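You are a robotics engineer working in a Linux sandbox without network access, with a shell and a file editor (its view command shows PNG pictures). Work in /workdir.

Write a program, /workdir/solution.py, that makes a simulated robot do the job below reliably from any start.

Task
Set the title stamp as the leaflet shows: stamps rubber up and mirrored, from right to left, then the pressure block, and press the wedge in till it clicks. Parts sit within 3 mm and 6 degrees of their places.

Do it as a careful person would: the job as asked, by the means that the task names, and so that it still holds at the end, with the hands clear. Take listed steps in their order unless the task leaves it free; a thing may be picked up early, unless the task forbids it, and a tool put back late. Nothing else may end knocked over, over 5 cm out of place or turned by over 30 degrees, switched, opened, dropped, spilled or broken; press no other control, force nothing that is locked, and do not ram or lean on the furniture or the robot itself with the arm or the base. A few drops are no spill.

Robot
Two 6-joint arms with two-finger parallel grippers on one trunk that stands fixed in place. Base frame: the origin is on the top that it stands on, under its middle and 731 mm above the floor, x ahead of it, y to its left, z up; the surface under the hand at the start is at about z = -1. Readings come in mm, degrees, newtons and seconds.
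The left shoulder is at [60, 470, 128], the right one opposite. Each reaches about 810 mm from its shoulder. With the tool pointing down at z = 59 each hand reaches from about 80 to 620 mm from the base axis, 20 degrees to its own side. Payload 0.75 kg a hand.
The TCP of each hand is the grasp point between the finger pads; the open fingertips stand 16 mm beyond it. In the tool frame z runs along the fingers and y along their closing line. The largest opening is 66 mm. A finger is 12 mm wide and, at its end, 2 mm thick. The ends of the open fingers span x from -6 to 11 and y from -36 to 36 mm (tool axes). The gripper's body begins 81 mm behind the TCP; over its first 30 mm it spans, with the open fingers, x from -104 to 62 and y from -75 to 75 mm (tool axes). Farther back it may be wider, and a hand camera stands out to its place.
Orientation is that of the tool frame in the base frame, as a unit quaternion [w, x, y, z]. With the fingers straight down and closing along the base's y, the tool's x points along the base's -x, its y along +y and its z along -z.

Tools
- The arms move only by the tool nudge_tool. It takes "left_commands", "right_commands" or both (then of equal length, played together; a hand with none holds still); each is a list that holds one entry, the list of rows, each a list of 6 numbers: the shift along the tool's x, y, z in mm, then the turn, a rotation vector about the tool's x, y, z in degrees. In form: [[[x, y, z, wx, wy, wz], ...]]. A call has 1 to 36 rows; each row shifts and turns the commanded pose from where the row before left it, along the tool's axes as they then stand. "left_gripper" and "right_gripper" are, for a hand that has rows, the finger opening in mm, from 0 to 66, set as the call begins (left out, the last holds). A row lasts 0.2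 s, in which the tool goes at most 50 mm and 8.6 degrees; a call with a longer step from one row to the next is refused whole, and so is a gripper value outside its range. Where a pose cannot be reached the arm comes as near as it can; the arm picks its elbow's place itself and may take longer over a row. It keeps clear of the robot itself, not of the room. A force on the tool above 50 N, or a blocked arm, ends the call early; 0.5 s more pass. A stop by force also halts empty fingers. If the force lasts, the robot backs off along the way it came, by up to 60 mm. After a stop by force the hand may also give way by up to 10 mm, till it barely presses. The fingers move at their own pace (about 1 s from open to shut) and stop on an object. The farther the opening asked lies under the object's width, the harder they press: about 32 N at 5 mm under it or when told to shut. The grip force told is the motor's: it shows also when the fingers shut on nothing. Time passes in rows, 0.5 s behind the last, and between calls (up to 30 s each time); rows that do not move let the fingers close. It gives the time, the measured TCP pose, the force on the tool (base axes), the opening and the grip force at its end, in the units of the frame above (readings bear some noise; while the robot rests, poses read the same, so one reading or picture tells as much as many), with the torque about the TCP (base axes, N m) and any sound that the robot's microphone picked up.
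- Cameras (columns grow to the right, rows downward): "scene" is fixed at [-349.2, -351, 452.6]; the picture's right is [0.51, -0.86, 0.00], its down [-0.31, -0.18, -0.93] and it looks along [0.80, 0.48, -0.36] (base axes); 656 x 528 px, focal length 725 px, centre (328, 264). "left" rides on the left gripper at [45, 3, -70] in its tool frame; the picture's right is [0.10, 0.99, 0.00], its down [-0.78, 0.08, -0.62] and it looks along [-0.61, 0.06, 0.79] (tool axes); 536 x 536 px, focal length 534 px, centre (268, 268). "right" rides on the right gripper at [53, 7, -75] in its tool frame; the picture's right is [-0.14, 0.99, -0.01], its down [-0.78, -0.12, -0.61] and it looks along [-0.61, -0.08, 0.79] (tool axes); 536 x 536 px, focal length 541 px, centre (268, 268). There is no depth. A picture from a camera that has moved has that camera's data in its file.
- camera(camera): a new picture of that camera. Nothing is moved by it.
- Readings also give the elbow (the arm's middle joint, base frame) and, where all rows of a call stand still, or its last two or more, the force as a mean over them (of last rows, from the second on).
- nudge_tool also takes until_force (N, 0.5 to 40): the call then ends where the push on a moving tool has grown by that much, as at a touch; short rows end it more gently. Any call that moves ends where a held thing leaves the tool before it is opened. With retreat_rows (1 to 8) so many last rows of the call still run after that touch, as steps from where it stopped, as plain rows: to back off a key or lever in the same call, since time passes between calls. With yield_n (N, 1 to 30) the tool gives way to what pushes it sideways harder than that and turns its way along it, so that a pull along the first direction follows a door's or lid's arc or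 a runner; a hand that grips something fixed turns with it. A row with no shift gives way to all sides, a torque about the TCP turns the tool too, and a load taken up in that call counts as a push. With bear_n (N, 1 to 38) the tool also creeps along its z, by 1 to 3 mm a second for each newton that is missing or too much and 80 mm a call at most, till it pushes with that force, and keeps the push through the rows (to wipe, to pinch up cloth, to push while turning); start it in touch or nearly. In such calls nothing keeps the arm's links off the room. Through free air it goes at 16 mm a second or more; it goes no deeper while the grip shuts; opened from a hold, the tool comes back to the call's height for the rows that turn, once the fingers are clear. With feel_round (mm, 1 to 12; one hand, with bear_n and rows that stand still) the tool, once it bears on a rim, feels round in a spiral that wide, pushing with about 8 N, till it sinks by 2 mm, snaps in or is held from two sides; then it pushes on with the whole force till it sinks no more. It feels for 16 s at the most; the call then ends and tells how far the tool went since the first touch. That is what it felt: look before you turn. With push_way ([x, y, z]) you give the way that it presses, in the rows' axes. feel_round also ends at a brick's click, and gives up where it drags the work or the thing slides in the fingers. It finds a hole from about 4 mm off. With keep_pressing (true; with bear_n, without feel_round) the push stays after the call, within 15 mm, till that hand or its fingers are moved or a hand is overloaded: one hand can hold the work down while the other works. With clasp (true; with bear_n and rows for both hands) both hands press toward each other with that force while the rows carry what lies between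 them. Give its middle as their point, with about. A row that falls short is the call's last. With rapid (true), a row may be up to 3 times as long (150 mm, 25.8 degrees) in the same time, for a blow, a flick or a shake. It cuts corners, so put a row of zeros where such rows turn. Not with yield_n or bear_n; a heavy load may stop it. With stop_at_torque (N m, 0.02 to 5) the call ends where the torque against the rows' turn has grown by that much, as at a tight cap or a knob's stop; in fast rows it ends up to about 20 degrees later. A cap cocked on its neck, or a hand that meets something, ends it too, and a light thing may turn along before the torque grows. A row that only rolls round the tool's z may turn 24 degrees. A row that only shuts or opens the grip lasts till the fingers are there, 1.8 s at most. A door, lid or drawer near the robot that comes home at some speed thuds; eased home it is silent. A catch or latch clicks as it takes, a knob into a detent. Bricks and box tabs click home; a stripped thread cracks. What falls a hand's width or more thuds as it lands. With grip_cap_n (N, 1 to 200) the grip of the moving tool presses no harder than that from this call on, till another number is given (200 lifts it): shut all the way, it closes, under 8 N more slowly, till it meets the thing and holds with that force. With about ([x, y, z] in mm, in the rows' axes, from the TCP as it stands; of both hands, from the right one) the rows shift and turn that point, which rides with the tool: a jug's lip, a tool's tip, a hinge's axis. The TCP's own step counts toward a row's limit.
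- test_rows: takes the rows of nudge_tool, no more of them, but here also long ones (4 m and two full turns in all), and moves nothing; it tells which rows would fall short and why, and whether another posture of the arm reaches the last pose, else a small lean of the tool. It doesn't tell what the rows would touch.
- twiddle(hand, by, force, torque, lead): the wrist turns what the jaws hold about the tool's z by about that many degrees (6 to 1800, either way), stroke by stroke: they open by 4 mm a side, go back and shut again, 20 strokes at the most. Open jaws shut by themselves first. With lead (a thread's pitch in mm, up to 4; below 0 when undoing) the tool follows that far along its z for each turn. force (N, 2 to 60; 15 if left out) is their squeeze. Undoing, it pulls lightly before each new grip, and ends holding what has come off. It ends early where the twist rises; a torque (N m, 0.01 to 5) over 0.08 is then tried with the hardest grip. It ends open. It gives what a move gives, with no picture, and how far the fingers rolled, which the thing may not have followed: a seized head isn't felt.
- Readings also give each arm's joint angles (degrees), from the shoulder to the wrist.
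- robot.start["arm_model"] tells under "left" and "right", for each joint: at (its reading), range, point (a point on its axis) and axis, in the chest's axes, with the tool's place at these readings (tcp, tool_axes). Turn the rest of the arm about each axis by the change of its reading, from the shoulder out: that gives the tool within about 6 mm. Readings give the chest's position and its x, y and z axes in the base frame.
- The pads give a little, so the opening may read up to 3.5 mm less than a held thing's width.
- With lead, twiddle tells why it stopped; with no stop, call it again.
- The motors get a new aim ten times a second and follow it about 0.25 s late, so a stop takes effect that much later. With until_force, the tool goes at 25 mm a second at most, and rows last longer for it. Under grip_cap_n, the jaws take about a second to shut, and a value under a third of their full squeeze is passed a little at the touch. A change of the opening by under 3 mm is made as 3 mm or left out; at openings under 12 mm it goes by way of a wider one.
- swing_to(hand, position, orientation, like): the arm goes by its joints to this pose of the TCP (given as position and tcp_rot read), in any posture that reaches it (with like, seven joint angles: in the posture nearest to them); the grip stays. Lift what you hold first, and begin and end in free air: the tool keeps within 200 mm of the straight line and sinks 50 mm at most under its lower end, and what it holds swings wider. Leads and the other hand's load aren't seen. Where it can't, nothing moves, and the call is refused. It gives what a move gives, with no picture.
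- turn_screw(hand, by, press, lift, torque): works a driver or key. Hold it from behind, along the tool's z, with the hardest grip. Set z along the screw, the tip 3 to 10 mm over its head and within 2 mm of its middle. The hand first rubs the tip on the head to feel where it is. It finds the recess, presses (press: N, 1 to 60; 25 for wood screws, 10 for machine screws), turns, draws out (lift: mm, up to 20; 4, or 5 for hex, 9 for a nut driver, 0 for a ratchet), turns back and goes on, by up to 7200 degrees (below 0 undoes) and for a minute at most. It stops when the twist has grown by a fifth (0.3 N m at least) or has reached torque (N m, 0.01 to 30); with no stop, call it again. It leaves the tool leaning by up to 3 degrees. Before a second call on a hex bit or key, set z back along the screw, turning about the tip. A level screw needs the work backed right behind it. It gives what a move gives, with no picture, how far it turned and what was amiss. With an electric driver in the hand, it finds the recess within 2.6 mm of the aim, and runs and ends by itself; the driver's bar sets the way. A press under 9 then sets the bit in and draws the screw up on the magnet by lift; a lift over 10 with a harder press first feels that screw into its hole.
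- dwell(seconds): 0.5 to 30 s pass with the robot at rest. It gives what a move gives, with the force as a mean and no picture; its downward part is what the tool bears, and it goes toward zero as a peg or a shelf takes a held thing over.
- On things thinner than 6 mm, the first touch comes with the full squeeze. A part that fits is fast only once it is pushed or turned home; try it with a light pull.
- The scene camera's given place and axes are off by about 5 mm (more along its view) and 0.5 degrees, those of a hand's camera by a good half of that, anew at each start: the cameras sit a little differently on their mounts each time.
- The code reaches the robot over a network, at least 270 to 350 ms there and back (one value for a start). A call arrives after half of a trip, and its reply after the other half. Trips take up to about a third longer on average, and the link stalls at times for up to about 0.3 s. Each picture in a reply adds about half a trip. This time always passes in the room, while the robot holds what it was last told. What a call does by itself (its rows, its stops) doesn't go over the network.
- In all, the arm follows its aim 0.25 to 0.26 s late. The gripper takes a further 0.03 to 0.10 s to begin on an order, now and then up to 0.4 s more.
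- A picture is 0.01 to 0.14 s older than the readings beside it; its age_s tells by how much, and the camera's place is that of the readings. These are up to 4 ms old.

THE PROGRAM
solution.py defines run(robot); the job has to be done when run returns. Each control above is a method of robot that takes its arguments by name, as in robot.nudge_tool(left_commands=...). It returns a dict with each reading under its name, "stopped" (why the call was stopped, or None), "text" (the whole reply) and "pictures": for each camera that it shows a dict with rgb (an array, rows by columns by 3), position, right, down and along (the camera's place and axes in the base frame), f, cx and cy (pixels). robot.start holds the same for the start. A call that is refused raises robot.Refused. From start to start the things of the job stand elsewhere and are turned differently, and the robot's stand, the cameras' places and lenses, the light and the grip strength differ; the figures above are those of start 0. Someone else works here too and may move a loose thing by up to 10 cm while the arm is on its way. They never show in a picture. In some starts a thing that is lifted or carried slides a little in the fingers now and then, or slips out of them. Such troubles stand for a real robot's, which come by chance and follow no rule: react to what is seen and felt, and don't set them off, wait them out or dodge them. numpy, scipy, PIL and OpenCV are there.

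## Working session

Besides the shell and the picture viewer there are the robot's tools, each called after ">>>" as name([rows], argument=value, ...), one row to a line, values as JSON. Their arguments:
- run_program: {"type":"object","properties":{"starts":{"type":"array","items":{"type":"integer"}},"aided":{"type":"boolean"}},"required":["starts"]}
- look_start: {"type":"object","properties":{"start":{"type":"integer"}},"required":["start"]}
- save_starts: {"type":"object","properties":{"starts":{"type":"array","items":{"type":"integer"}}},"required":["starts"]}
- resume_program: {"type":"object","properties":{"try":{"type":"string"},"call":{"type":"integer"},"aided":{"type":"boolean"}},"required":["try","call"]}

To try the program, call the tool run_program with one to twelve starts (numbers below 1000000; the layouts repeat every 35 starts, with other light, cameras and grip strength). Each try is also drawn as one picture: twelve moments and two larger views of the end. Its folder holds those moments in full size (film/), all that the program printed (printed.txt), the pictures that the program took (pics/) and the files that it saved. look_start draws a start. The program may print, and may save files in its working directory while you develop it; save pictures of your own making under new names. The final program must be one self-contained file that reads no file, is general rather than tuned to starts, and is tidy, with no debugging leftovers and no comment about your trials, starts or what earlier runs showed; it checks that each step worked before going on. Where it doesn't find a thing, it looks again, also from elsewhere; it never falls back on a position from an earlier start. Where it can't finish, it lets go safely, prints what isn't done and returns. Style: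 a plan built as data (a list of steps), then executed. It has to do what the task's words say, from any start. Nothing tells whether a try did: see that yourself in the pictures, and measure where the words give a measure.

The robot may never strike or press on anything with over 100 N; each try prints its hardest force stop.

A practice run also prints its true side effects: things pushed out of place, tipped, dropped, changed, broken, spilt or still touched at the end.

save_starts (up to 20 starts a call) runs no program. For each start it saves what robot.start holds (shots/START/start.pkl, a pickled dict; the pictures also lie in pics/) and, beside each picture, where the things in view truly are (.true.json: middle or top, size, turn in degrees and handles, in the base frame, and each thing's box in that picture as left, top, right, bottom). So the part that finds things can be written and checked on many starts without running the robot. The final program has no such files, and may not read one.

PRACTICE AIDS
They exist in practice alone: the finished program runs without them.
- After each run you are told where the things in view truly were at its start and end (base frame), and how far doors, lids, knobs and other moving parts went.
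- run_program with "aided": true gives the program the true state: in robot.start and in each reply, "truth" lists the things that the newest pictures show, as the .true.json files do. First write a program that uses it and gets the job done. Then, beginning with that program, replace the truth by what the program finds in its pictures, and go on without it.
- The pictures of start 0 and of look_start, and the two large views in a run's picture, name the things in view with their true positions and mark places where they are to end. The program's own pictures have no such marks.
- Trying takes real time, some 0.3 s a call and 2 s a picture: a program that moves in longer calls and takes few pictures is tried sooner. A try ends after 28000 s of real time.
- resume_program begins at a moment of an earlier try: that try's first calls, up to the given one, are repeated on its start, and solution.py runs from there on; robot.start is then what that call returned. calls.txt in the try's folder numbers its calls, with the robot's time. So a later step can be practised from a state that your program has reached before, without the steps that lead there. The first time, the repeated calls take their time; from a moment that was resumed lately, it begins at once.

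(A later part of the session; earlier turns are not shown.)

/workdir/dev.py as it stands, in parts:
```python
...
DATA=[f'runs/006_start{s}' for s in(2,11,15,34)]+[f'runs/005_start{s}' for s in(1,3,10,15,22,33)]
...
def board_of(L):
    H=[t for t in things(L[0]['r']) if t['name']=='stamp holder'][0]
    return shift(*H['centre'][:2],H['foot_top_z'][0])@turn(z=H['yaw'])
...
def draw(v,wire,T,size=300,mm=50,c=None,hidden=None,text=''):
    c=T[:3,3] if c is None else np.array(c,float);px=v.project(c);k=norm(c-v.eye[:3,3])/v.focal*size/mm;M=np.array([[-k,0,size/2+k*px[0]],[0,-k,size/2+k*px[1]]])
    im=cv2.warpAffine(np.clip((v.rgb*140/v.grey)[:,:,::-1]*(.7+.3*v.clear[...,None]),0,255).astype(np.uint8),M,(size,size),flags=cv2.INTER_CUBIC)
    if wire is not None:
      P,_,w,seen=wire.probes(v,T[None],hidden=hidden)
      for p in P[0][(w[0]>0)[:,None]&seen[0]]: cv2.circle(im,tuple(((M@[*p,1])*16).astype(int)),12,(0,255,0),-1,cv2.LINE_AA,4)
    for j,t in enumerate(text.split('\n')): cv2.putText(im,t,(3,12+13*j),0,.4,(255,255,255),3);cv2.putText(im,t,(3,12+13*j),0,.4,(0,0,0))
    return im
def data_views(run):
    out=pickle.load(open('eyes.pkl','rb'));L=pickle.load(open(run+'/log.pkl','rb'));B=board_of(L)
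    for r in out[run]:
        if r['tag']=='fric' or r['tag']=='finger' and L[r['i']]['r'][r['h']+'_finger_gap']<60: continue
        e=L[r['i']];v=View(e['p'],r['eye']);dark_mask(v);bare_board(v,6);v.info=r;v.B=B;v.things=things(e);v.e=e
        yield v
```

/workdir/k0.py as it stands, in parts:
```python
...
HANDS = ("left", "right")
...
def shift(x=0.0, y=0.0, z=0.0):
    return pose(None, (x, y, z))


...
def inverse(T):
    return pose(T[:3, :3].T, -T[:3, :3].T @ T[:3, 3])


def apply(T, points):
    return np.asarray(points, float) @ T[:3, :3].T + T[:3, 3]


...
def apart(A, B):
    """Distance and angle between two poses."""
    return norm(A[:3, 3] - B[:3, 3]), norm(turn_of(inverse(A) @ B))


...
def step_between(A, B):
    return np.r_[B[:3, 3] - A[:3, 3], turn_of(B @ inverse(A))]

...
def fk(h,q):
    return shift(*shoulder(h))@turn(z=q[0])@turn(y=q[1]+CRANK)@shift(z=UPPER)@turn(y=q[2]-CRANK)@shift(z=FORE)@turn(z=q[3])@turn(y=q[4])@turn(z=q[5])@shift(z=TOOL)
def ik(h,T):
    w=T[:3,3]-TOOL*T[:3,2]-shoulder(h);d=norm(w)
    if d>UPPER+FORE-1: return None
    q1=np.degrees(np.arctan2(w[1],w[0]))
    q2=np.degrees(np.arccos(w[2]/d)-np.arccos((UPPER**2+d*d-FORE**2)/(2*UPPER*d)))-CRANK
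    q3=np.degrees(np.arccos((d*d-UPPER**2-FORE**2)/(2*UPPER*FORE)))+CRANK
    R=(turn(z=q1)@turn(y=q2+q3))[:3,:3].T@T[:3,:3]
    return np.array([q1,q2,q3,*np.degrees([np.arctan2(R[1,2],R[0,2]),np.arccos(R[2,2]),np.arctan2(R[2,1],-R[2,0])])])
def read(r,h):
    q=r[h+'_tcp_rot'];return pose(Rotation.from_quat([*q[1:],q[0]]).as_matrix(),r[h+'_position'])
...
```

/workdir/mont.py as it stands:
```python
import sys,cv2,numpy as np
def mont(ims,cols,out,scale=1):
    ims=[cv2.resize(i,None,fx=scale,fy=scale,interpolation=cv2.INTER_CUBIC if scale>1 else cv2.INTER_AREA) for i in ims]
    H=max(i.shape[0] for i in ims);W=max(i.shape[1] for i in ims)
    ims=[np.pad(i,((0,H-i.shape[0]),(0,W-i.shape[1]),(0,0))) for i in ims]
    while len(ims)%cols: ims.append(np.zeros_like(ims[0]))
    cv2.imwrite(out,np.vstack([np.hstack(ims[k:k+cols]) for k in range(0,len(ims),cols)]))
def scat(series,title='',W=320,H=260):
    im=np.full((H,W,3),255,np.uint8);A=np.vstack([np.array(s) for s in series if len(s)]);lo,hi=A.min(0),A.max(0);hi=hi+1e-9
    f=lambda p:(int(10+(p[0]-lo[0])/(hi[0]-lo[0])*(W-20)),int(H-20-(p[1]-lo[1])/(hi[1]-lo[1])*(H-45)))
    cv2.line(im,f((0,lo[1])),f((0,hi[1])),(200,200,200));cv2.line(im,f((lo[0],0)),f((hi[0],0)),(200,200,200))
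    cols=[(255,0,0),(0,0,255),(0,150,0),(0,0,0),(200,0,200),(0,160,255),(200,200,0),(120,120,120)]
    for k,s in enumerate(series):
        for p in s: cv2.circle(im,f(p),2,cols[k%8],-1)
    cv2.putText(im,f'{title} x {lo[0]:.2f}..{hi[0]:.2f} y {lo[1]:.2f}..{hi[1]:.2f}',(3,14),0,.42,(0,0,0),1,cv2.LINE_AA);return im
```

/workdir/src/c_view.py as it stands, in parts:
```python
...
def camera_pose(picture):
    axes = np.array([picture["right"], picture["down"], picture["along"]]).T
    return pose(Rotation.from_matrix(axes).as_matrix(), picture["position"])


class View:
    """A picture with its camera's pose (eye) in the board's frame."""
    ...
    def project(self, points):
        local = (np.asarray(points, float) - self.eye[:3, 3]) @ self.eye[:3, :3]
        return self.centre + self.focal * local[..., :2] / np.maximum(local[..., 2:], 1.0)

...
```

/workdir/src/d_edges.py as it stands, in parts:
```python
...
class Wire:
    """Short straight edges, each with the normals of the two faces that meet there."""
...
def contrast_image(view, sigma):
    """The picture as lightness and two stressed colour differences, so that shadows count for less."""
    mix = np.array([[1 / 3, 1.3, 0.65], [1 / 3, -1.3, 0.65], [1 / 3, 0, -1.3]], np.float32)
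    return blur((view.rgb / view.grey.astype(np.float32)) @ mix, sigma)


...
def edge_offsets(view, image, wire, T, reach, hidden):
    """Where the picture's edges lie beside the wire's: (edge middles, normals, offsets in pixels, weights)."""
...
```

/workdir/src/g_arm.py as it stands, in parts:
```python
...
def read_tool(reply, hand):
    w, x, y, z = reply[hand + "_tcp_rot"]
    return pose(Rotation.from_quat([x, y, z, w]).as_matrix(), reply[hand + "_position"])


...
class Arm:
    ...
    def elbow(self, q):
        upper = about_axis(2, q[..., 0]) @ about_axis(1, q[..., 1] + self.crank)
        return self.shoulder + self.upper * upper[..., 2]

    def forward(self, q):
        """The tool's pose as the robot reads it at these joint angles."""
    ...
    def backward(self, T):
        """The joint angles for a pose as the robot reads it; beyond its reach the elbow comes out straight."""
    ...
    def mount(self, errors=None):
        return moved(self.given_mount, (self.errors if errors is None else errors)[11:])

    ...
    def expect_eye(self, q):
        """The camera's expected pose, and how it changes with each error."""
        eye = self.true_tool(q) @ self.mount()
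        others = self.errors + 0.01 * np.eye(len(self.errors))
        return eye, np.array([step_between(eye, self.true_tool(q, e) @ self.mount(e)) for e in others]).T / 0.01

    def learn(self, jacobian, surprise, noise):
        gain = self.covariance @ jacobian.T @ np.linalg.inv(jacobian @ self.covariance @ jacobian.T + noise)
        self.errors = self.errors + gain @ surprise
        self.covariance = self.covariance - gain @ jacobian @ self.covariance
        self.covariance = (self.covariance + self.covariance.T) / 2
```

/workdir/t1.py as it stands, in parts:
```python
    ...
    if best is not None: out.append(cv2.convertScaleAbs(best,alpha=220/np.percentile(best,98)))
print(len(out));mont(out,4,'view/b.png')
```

>>> run_program(starts=[12,16], aided=true)

```text
start 12: the program ran to its end; ended at 333 s after 167 calls; force stops 0; side effects: none; picture: runs/007_start12/film.png
truly, at the start (base frame, mm): letter stamp middle [350.0, 232.0, 23.0], turned 86.0 degrees; letter stamp middle [297.0, -291.0, 23.0], turned 159.0 degrees; letter stamp middle [201.0, 131.0, 23.0], turned 25.0 degrees; letter stamp middle [432.0, -328.0, 23.0], turned 27.0 degrees; letter stamp middle [373.0, 288.0, 23.0], turned 28.0 degrees; heart stamp middle [241.0, -144.0, 23.0], turned 76.0 degrees; letter stamp middle [352.0, 127.0, 23.0], turned 11.0 degrees; letter stamp middle [260.0, -371.0, 23.0], turned -87.0 degrees; star stamp middle [467.0, 61.0, 23.0], turned -31.0 degrees; letter stamp middle [380.0, -137.0, 23.0], turned 43.0 degrees; letter stamp middle [203.0, 174.0, 23.0], turned 93.0 degrees; pressure block middle [452.0, -74.0, 21.0], turned -44.0 degrees; locking wedge middle [481.0, -128.0, 13.0], turned 37.0 degrees; stamp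 holder middle [319.0, -47.0, 19.0], turned -86.0 degrees; spare peg middle [274.0, 251.0, 23.0], turned -94.0 degrees; setting board middle [349.0, -45.0, 4.0], turned -86.0 degrees
truly, at the end (base frame, mm): letter stamp middle [350.0, 232.0, 23.0], turned 86.0 degrees; letter stamp middle [297.0, -291.0, 23.0], turned 159.0 degrees; letter stamp middle [201.0, 131.0, 23.0], turned 25.0 degrees; letter stamp middle [432.0, -328.0, 23.0], turned 27.0 degrees; letter stamp middle [373.0, 288.0, 23.0], turned 28.0 degrees; heart stamp middle [241.0, -144.0, 23.0], turned 76.0 degrees; letter stamp middle [352.0, 127.0, 23.0], turned 11.0 degrees; letter stamp middle [260.0, -371.0, 23.0], turned -87.0 degrees; star stamp middle [467.0, 61.0, 23.0], turned -31.0 degrees; letter stamp middle [380.0, -137.0, 23.0], turned 43.0 degrees; letter stamp middle [203.0, 174.0, 23.0], turned 93.0 degrees; pressure block middle [452.0, -74.0, 21.0], turned -44.0 degrees; locking wedge middle [481.0, -128.0, 13.0], turned 37.0 degrees; stamp holder middle [319.0, -47.0, 19.0], turned -86.0 degrees; setting board middle [349.0, -45.0, 4.0], turned -86.0 degrees; spare peg middle [274.0, 251.0, 23.0], turned -94.0 degrees

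start 16: the program ran to its end; ended at 318 s after 167 calls; force stops 0; side effects: none; picture: runs/007_start16/film.png
truly, at the start (base frame, mm): letter stamp middle [378.0, 286.0, 24.0], turned -30.0 degrees; letter stamp middle [289.0, -199.0, 24.0], turned -168.0 degrees; letter stamp middle [319.0, 231.0, 24.0], turned -3.0 degrees; letter stamp middle [357.0, -319.0, 24.0], turned 77.0 degrees; letter stamp middle [383.0, 375.0, 24.0], turned -146.0 degrees; heart stamp middle [236.0, -167.0, 24.0], turned 11.0 degrees; letter stamp middle [388.0, 232.0, 24.0], turned 170.0 degrees; letter stamp middle [215.0, -306.0, 24.0], turned 106.0 degrees; star stamp middle [443.0, 135.0, 24.0], turned -24.0 degrees; letter stamp middle [359.0, -155.0, 24.0], turned -119.0 degrees; letter stamp middle [272.0, 304.0, 24.0], turned -176.0 degrees; pressure block middle [474.0, -12.0, 22.0], turned -157.0 degrees; locking wedge middle [454.0, -57.0, 14.0], turned -166.0 degrees; spare peg middle [365.0, -200.0, 24.0], turned -104.0 degrees; stamp holder middle [324.0, 40.0, 20.0], turned -91.0 degrees; setting board middle [354.0, 40.0, 4.0], turned -91.0 degrees
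truly, at the end (base frame, mm): letter stamp middle [378.0, 286.0, 24.0], turned -30.0 degrees; letter stamp middle [289.0, -199.0, 24.0], turned -168.0 degrees; letter stamp middle [319.0, 231.0, 24.0], turned -3.0 degrees; letter stamp middle [357.0, -319.0, 24.0], turned 77.0 degrees; letter stamp middle [383.0, 375.0, 24.0], turned -146.0 degrees; heart stamp middle [236.0, -167.0, 24.0], turned 11.0 degrees; letter stamp middle [388.0, 232.0, 24.0], turned 170.0 degrees; letter stamp middle [215.0, -306.0, 24.0], turned 106.0 degrees; star stamp middle [443.0, 135.0, 24.0], turned -24.0 degrees; letter stamp middle [359.0, -155.0, 24.0], turned -119.0 degrees; letter stamp middle [272.0, 304.0, 24.0], turned -176.0 degrees; pressure block middle [474.0, -12.0, 22.0], turned -157.0 degrees; locking wedge middle [454.0, -57.0, 14.0], turned -166.0 degrees; spare peg middle [365.0, -200.0, 24.0], turned -104.0 degrees; stamp holder middle [324.0, 40.0, 20.0], turned -91.0 degrees; setting board middle [354.0, 40.0, 4.0], turned -91.0 degrees
```

```bash
cd /workdir; cat > t10.py <<'E'
from k0 import *
from mont import *
np.set_printoptions(precision=2,suppress=True,linewidth=170)
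for s in (12,16):
    L=pickle.load(open(f'runs/007_start{s}/log.pkl','rb'))
    for h in HANDS:
        for mode in('comp','dither','down','hold'):
            E=[(e,L[i-1]) for i,e in enumerate(L) if e['kind']=='go' and e['h']==h and e['tag']==mode]
            d=np.array([step_between(fk(h,e['target']) if mode!='hold' else read(p['r'],h),read(e['r'],h)) for e,p in E])
            print(s,h,mode,'mean',d.mean(0),'sd',d.std(0))
            if mode=='comp':
                mv=np.array([ik(h,read(e['r'],h))-ik(h,read(p['r'],h)) for e,p in E]);lag=np.array([ik(h,e['cmd'])-ik(h,read(e['r'],h)) for e,p in E])
                for sg in(1,-1):print('      lag',np.array([lag[mv[:,j]*sg>.15,j].mean() for j in range(6)]),np.array([lag[mv[:,j]*sg>.15,j].std() for j in range(6)]))
ims=[]
for e in L:
    if e['kind']=='pic':
        p=e['p'];im=np.clip((p['rgb'][::-1,::-1,::-1]/255.)**.6*280,0,255).astype(np.uint8);T=read(e['r'],'right');R=np.array([p['right'],p['down'],p['along']])
        ax=0 if abs(T[0,0])>.7 else 1
        for a in range(-100,101,20):
            for z in range(-200,21,20):
                c=R@(apply(T,np.eye(3)[ax]*a+[0,0,z])-p['position']);u=536-(268+p['f']*c[:2]/c[2]);cv2.circle(im,tuple(u.astype(int)),3 if (a,z) in((0,0),(20,0)) else 1,(0,0,255) if (a,z)!=(20,0) else (0,255,0),-1)
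        ims.append(im[:,60:480])
mont(ims,4,'view/a.png',1.2)
E
python3 t10.py
```

```text
12 left comp mean [-0.46  0.13 -0.68  0.09 -0.06  0.07] sd [1.08 0.93 1.12 0.2  0.25 0.2 ]
      lag [0.28 0.64 0.26 0.09 0.37 0.37] [0.12 0.19 0.2  0.17 0.28 0.21]
      lag [-0.11 -0.62 -0.57 -0.28 -0.08  0.03] [0.09 0.08 0.31 0.09 0.24 0.17]
12 left dither mean [-0.63  0.79 -0.73  0.12 -0.01  0.08] sd [0.58 0.39 1.08 0.22 0.13 0.15]
12 left down mean [-1.31  0.84 -2.67  0.39  0.21 -0.07] sd [0.69 0.47 0.48 0.19 0.13 0.22]
12 left hold mean [ 0.    0.   -0.02  0.    0.    0.  ] sd [0.   0.   0.04 0.   0.   0.  ]
12 right comp mean [ 0.32 -0.43 -4.91 -0.7   0.2  -0.04] sd [0.89 1.28 3.04 0.5  0.25 0.2 ]
      lag [ 0.17  0.2   0.65  0.38 -0.21  0.17] [0.04 0.23 0.32 0.19 0.33 0.09]
      lag [-0.22 -1.67 -0.13  0.03 -0.46 -0.3 ] [0.1  0.19 0.31 0.15 0.26 0.16]
12 right dither mean [ 0.62 -1.19 -4.87 -0.8   0.23 -0.02] sd [0.52 0.69 3.29 0.31 0.14 0.13]
12 right down mean [-0.21 -1.27 -6.15 -0.81  0.34 -0.12] sd [0.57 0.6  1.49 0.21 0.2  0.23]
12 right hold mean [0. 0. 0. 0. 0. 0.] sd [0.04 0.   0.   0.   0.   0.  ]
16 left comp mean [-0.32  0.25 -0.67  0.16  0.06  0.03] sd [0.76 0.69 0.5  0.2  0.21 0.14]
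      lag [0.19 0.53 0.34 0.2  0.13 0.36] [0.06 0.11 0.16 0.08 0.13 0.2 ]
      lag [-0.12 -0.67 -0.41 -0.22 -0.22 -0.19] [0.09 0.14 0.11 0.12 0.21 0.13]
16 left dither mean [-0.08  0.51 -0.62  0.24  0.13 -0.05] sd [0.47 0.44 0.91 0.16 0.12 0.11]
16 left down mean [-0.43  0.64 -2.99  0.45  0.34  0.07] sd [0.5  0.51 0.72 0.16 0.25 0.18]
16 left hold mean [ 0.01  0.   -0.02  0.    0.    0.  ] sd [0.03 0.   0.06 0.   0.   0.  ]
16 right comp mean [-0.26 -0.76 -3.86 -0.58  0.15  0.01] sd [0.71 1.23 1.81 0.37 0.15 0.26]
      lag [0.14 0.5  0.47 0.37 0.06 0.03] [0.07 0.18 0.28 0.09 0.29 0.1 ]
      lag [-0.25 -1.36 -0.52 -0.01 -0.35 -0.22] [0.07 0.19 0.28 0.04 0.21 0.18]
16 right dither mean [-0.07 -0.76 -3.98 -0.54  0.14 -0.03] sd [0.68 0.64 3.28 0.34 0.15 0.14]
16 right down mean [-0.44 -0.58 -4.63 -0.5   0.23 -0.03] sd [0.78 0.5  1.   0.18 0.24 0.29]
16 right hold mean [ 0.   -0.01 -0.01  0.    0.    0.  ] sd [0.   0.03 0.03 0.   0.   0.  ]
```

View /workdir/view/a.png

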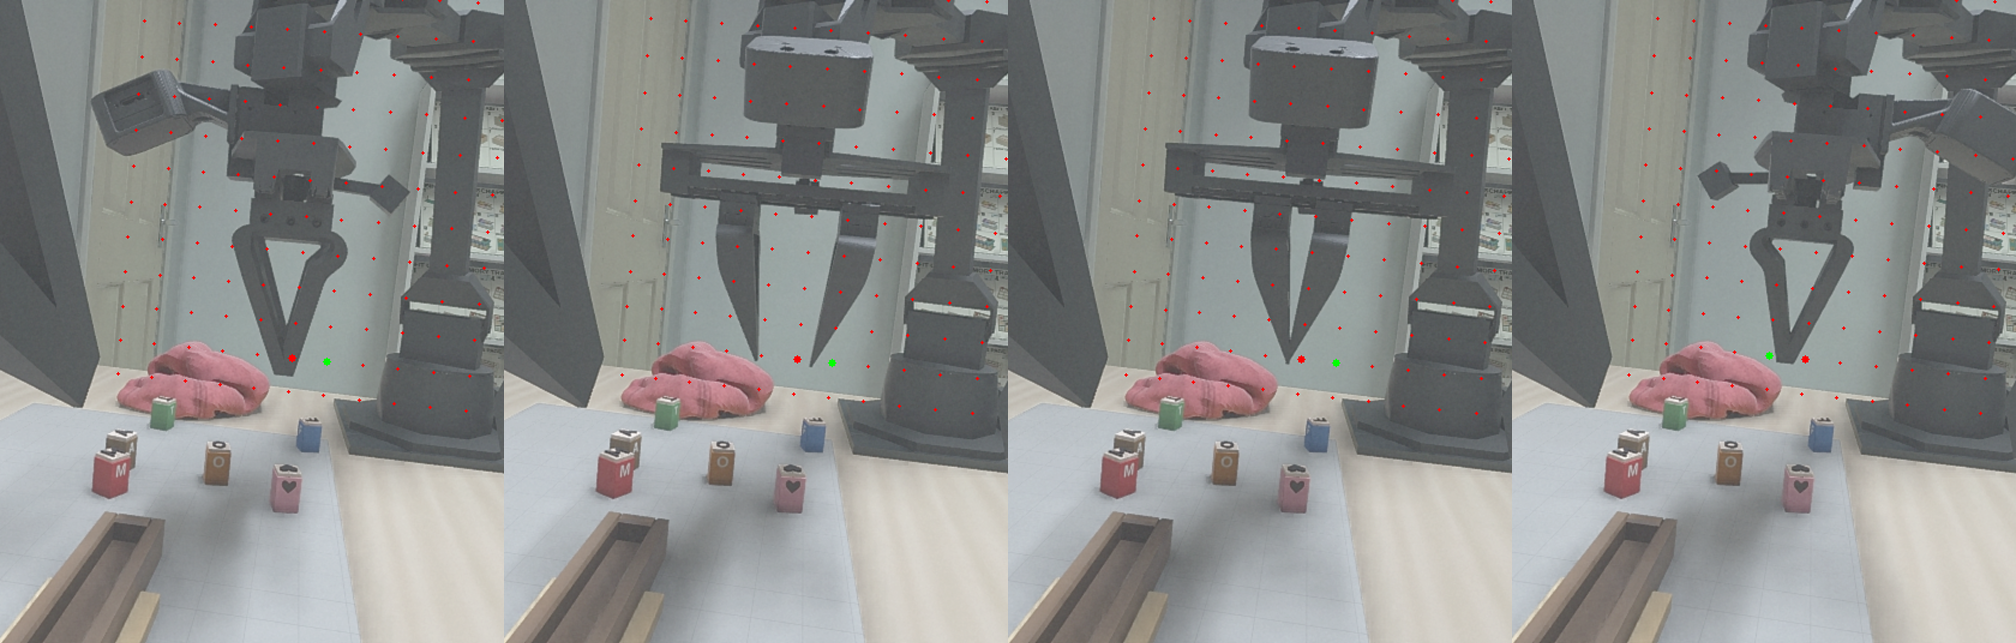

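```bash
cd /workdir
cat > t11.py <<'E'
from dev import *
def load(a,q):
    Q=q+np.vstack([np.zeros(6),np.eye(6)]);T=a.forward(Q)
    h=0.9*a.elbow(Q)[:,2]+1.1*(T[:,2,3]-0.7*a.tool*T[:,2,2])
    return (h[0]-h[1:])/10
S=[[] for j in range(6)]
for run in DATA[:4]+['runs/007_start12','runs/007_start16']:
    L=pickle.load(open(run+'/log.pkl','rb'))
    for h in HANDS:
        a=Arm(h,L[0]['r']);prev=a.backward(read_tool(L[0]['r'],h));R=[]
        for e in L:
            if e['kind']!='go' or e['h']!=h:continue
            q=a.backward(read_tool(e['r'],h))
            if e['tag'] in('','comp','down'): R.append((q-prev,a.backward(e['cmd'])-q,load(a,q)))
            prev=q
        R=np.array(R);o=''
        for j in range(6):
            m=abs(R[:,0,j])>.3;s=np.sign(R[m,0,j]);g=R[m,2,j];y=R[m,1,j];S[j].append(np.c_[g if j in(1,2,3,4) else R[m,2,1],y,s])
            A=np.c_[np.ones(len(s)),g,s,s*abs(g)];w=np.linalg.solve(A.T@A+1e-3*np.eye(4),A.T@y)
            if j<3:o+=f' {w} {np.std(A@w-y):.2f}'
        print(run[5:],h[0],o)
print(a.upper,a.fore,a.tool,a.crank,a.shoulder)
mont([scat([np.vstack(S[j])[np.vstack(S[j])[:,2]==s,:2] for s in(1,-1)],f'q{j+1}') for j in range(6)],6,'view/a.png')
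E
python3 t11.py
cat > t12.py <<'E'
from dev import *
out=pickle.load(open('eyes.pkl','rb'))
G=[]
for run in DATA:
    L=pickle.load(open(run+'/log.pkl','rb'));B=board_of(L)
    for h in HANDS:
        a=Arm(h,L[0]['r']);a.rough_base=inverse(B)
        for r in out[run]:
            if r['h']!=h: continue
            q=a.backward(camera_pose(L[r['i']]['p'])@inverse(a.given_mount));E,J=a.expect_eye(q)
            a.learn(J,step_between(E,r['eye']),np.diag(r['sd']**2+np.array([.15]*3+[.03]*3)**2))
        V=[(e['p'],e['r'][h+'_finger_gap']) for e in L if e['kind']=='pic' and e['h']==h and e['tag']=='finger']
        G.append(dict(a=a,V=V,d=np.zeros(3),sd=np.sqrt(np.diag(a.covariance))[11:14],run=run,h=h))
def wire(p,gap):
    A,Bc,C,D=p[:3],p[3:6],np.r_[p[6:8],-15],np.r_[p[8:10],0];E=[]
    for s in(1,-1):
        f=lambda P:np.array([P[0],s*(P[1]+gap/2),P[2]])
        E+=[(f(A),f(Bc),UP,UP,(1,1,1,1)),(f(A),f((A+C)/2),UP,UP,(1,1,1,1)),(f((A+C)/2),f(C),UP,UP,(1,1,1,1)),(f(Bc),f((Bc+D)/2),UP,UP,(1,1,1,1)),(f((Bc+D)/2),f(D),UP,UP,(1,1,1,1))]
    return Wire(E,piece=100)
p=np.array([-5,0,16,5,0,16,-15,2,10,7.]);p0=p.copy();n=len(p)
for px in(25,18,12,8,5,3,2,2):
    N=np.eye(n+3*len(G))*.02;b=np.zeros(len(N));b[:n]=.02*(p0-p);res=[]
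    for k,g in enumerate(G):
        idx=np.r_[:n,n+3*k:n+3*k+3];N[idx[n:],idx[n:]]=1/g['sd']**2;b[idx[n:]]=-g['d']/g['sd']**2
        for pic,gap in g['V']:
            v=View(pic,shift(*g['d'])@g['a'].mount());w=wire(p,gap);ac,off,wt,st=edge_offsets(v,contrast_image(v,.7),w,np.eye(4),px,None);m=w.ends.mean(1);h=v.project(m)
            J=np.array([((v.project(wire(p+1e-3*e,gap).ends.mean(1))-h)*ac).sum(1)/1e-3 for e in np.eye(n)]+[((v.project(m-1e-3*e)-h)*ac).sum(1)/1e-3 for e in np.eye(3)])
            t=wt/10*st/(1+(off/(.5*px))**4)*(2/px)**2;N[np.ix_(idx,idx)]+=(J*t)@J.T;b[idx]+=J@(t*off);res+=list(off[wt>3])
    d=np.linalg.solve(N,b);p=p+d[:n]
    for k,g in enumerate(G): g['d']=g['d']+d[n+3*k:n+3*k+3]
print(p,np.percentile(np.abs(res),[50,90]))
for g in G[::2]: print(g['run'][5:],g['h'],g['a'].given_mount[:3,3],g['a'].errors[11:14],g['sd'],g['d'],[x[1] for x in g['V']])
ims=[]
for g in G[:2]:
    for pic,gap in g['V'][1::2]:
        v=View(pic,shift(*g['d'])@g['a'].mount());ims.append(draw(v,wire(p,gap),np.eye(4),400,90))
mont(ims,4,'view/b.png')
E
python3 t12.py
```

```text
006_start2 l  [0.05 0.   0.11 0.  ] 0.16 [ 0.7  -0.92  0.2   0.55] 0.14 [-0.16  0.13 -0.43  1.75] 0.24
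006_start2 r  [-0.01  0.    0.01  0.  ] 0.21 [ 1.   -1.08  0.52  0.22] 0.16 [-4.13  7.36  4.31 -7.15] 0.41
006_start11 l  [-0.04  0.   -0.02  0.  ] 0.21 [ 1.17 -1.05  0.55  0.22] 0.14 [ 0.49 -1.59  1.09 -0.99] 0.28
006_start11 r  [-0.04  0.    0.08  0.  ] 0.19 [ 0.35 -0.76  0.24  0.49] 0.19 [ 3.12 -5.89  0.18  0.48] 0.24
006_start15 l  [-0.03  0.    0.06  0.  ] 0.24 [ 0.61 -0.94  0.31  0.42] 0.14 [-0.64  1.11  1.02 -1.01] 0.29
006_start15 r  [-0.03  0.   -0.02  0.  ] 0.18 [ 0.62 -0.78  0.35  0.46] 0.22 [-1.36  2.18  1.3  -1.42] 0.37
006_start34 l  [0.08 0.   0.13 0.  ] 0.22 [ 0.82 -0.99  0.13  0.67] 0.18 [-0.   -0.42  1.82 -2.68] 0.32
006_start34 r  [0.02 0.   0.16 0.  ] 0.18 [ 0.4  -0.67  0.44  0.29] 0.15 [ 1.9  -3.46 -0.06  1.09] 0.23
007_start12 l  [0.1  0.   0.12 0.  ] 0.20 [ 0.6  -0.62  0.32  0.29] 0.17 [ 3.25 -6.43  0.    0.85] 0.23
007_start12 r  [-0.06  0.    0.17  0.  ] 0.09 [ 0.81 -1.1   0.53  0.25] 0.26 [ 0.96 -1.62  0.24  0.45] 0.44
007_start16 l  [-0.04  0.    0.08  0.  ] 0.19 [ 0.44 -0.67  0.35  0.29] 0.15 [-0.54  1.07  3.05 -4.9 ] 0.18
007_start16 r  [0.06 0.   0.08 0.  ] 0.30 [ 0.98 -1.03  1.15 -0.18] 0.18 [ 0.13 -0.56  0.01  1.08] 0.30
305.84785433283656 300.0276320607821 199.73066865156187 11.221022756850164 [  60. -470.  128.]
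[ -1.9   -0.01  15.1    7.48  -0.02  20.49 -12.76   3.04  11.48   9.31] [0.27 0.68]
006_start2 left [ 46.46  -9.6  -72.12] [ 0.93 -0.53  1.36] [0.08 0.22 0.65] [0.14 0.1  0.23] [66.1, 48.1, 32.0, 20.0]
006_start11 left [ 54.97  -5.23 -74.64] [0.4  2.01 5.52] [0.08 0.25 0.79] [-0.05 -0.04  0.24] [66.1, 47.9, 31.9, 20.1]
006_start15 left [ 48.13  -1.35 -73.84] [-2.86  0.53 -0.43] [0.06 0.21 0.63] [0.05 0.17 0.72] [66.0, 48.0, 32.0, 20.0]
006_start34 left [ 52.4   -0.45 -75.89] [ 4.56 -0.64 -1.35] [0.09 0.26 0.94] [-0.02 -0.22 -0.64] [66.0, 48.0, 32.0, 20.0]
005_start1 left [ 51.97  -3.47 -73.22] [-0.92  2.26  0.62] [0.09 0.24 0.54] [ 0.11 -0.22 -0.09] [66.0, 48.0, 32.0, 20.0]
005_start3 left [ 50.24  -8.47 -73.72] [ 0.3  -0.62  3.81] [0.14 0.25 0.72] [-0.16 -0.06  0.2 ] [65.9, 48.0, 32.1, 20.0]
005_start10 left [ 47.81  -3.51 -73.18] [-2.69  2.89  1.47] [0.11 0.23 0.66] [0.19 0.21 0.46] [65.9, 47.9, 32.0, 20.2]
005_start15 left [ 48.13  -1.35 -73.84] [-2.63  0.59  0.12] [0.09 0.21 0.6 ] [-0.02  0.12  0.15] [66.0, 48.0, 32.0, 20.0]
005_start22 left [ 51.52  -5.26 -74.74] [-0.4  -0.24  2.69] [0.15 0.26 0.76] [-0.31  0.06 -0.12] [65.9, 48.0, 32.0, 20.0]
005_start33 left [ 52.99  -5.15 -71.64] [ 1.79  0.74 -1.44] [0.12 0.26 0.67] [-0.14 -0.05 -1.47] [66.0, 47.9, 32.0, 20.1]
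```

View /workdir/view/a.png

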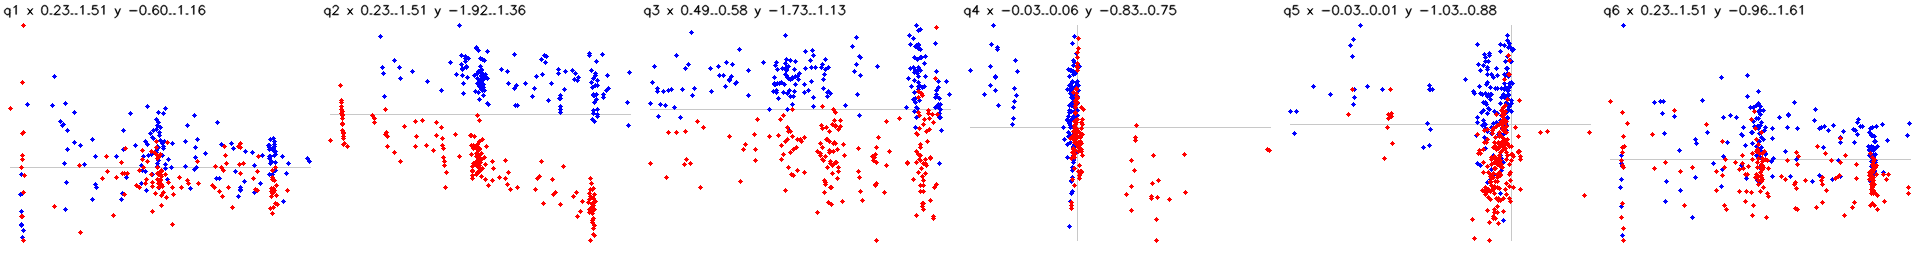

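View /workdir/view/b.png

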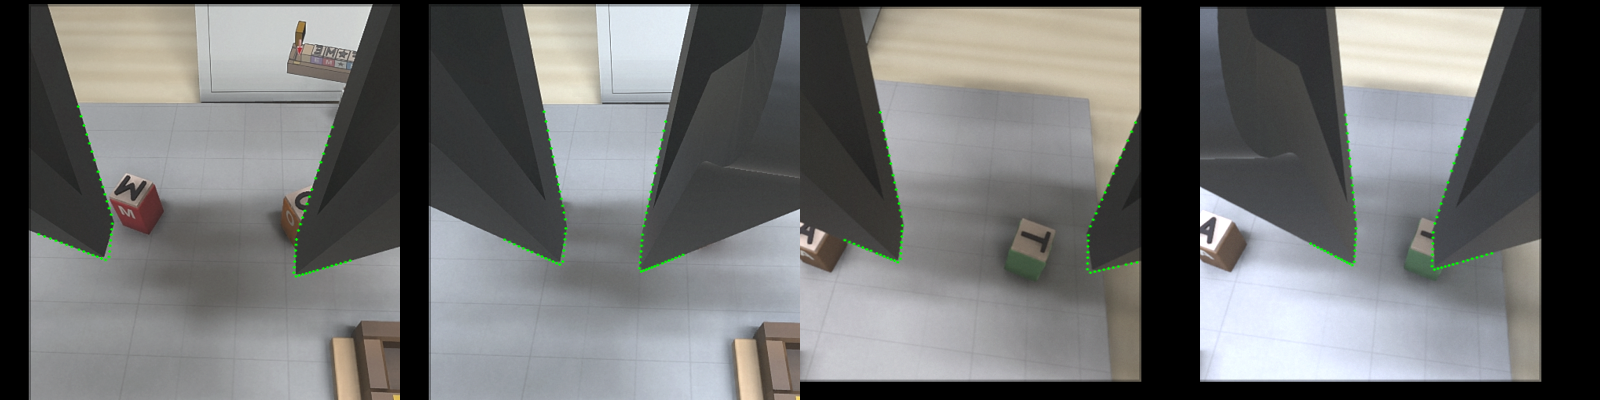

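```bash
cd /workdir; sed -i 's/A,Bc,C,D=p\[:3\],p\[3:6\]/A,Bc,C,D=p[:3],np.r_[p[3:5],p[2]]/; s/E+=\[(f(A),f(Bc),UP,UP,(1,1,1,1)),/E+=[(f(A),f((A+Bc)\/2),UP,UP,(1,1,1,1)),(f((A+Bc)\/2),f(Bc),UP,UP,(1,1,1,1)),/' t12.py; python3 t12.py | head -4
cat > t13.py <<'E'
from dev import *
ims=[]
L=pickle.load(open('runs/007_start12/log.pkl','rb'))
for h in HANDS:
    a=Arm(h,L[0]['r']);prev=a.backward(read_tool(L[0]['r'],h));R=[]
    for e in L:
        if e['kind']!='go' or e['h']!=h:continue
        q=a.backward(read_tool(e['r'],h))
        if e['tag'] in('comp','down','') and len(R)<200 and apart(e['cmd'],L[3]['cmd'] if h=='right' else shift(280,170,110))[0]<50: R.append((q-prev,a.backward(e['cmd'])-q,q,[e['r']['time']]*6))
        prev=q
    R=np.array(R)
    for k in(2,3):
      ims+=[scat([R[R[:,0,j]*s>.1][:,[k,1],j] for s in(1,-1)]+[R[abs(R[:,0,j])<.1][:,[k,1],j]],f'q{j+1}',H=200) for j in range(6)]
mont(ims,6,'view/a.png')
E
python3 t13.py
```

```text
[ -1.48  -0.12  16.38   9.04  -0.03  16.   -12.7    3.02  11.18  10.05] [0.26 0.72]
006_start2 left [ 46.46  -9.6  -72.12] [ 0.93 -0.53  1.36] [0.08 0.22 0.65] [0.15 0.09 0.13] [66.1, 48.1, 32.0, 20.0]
006_start11 left [ 54.97  -5.23 -74.64] [0.4  2.01 5.52] [0.08 0.25 0.79] [-0.06 -0.05  0.23] [66.1, 47.9, 31.9, 20.1]
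006_start15 left [ 48.13  -1.35 -73.84] [-2.86  0.53 -0.43] [0.06 0.21 0.63] [0.06 0.18 0.8 ] [66.0, 48.0, 32.0, 20.0]
```

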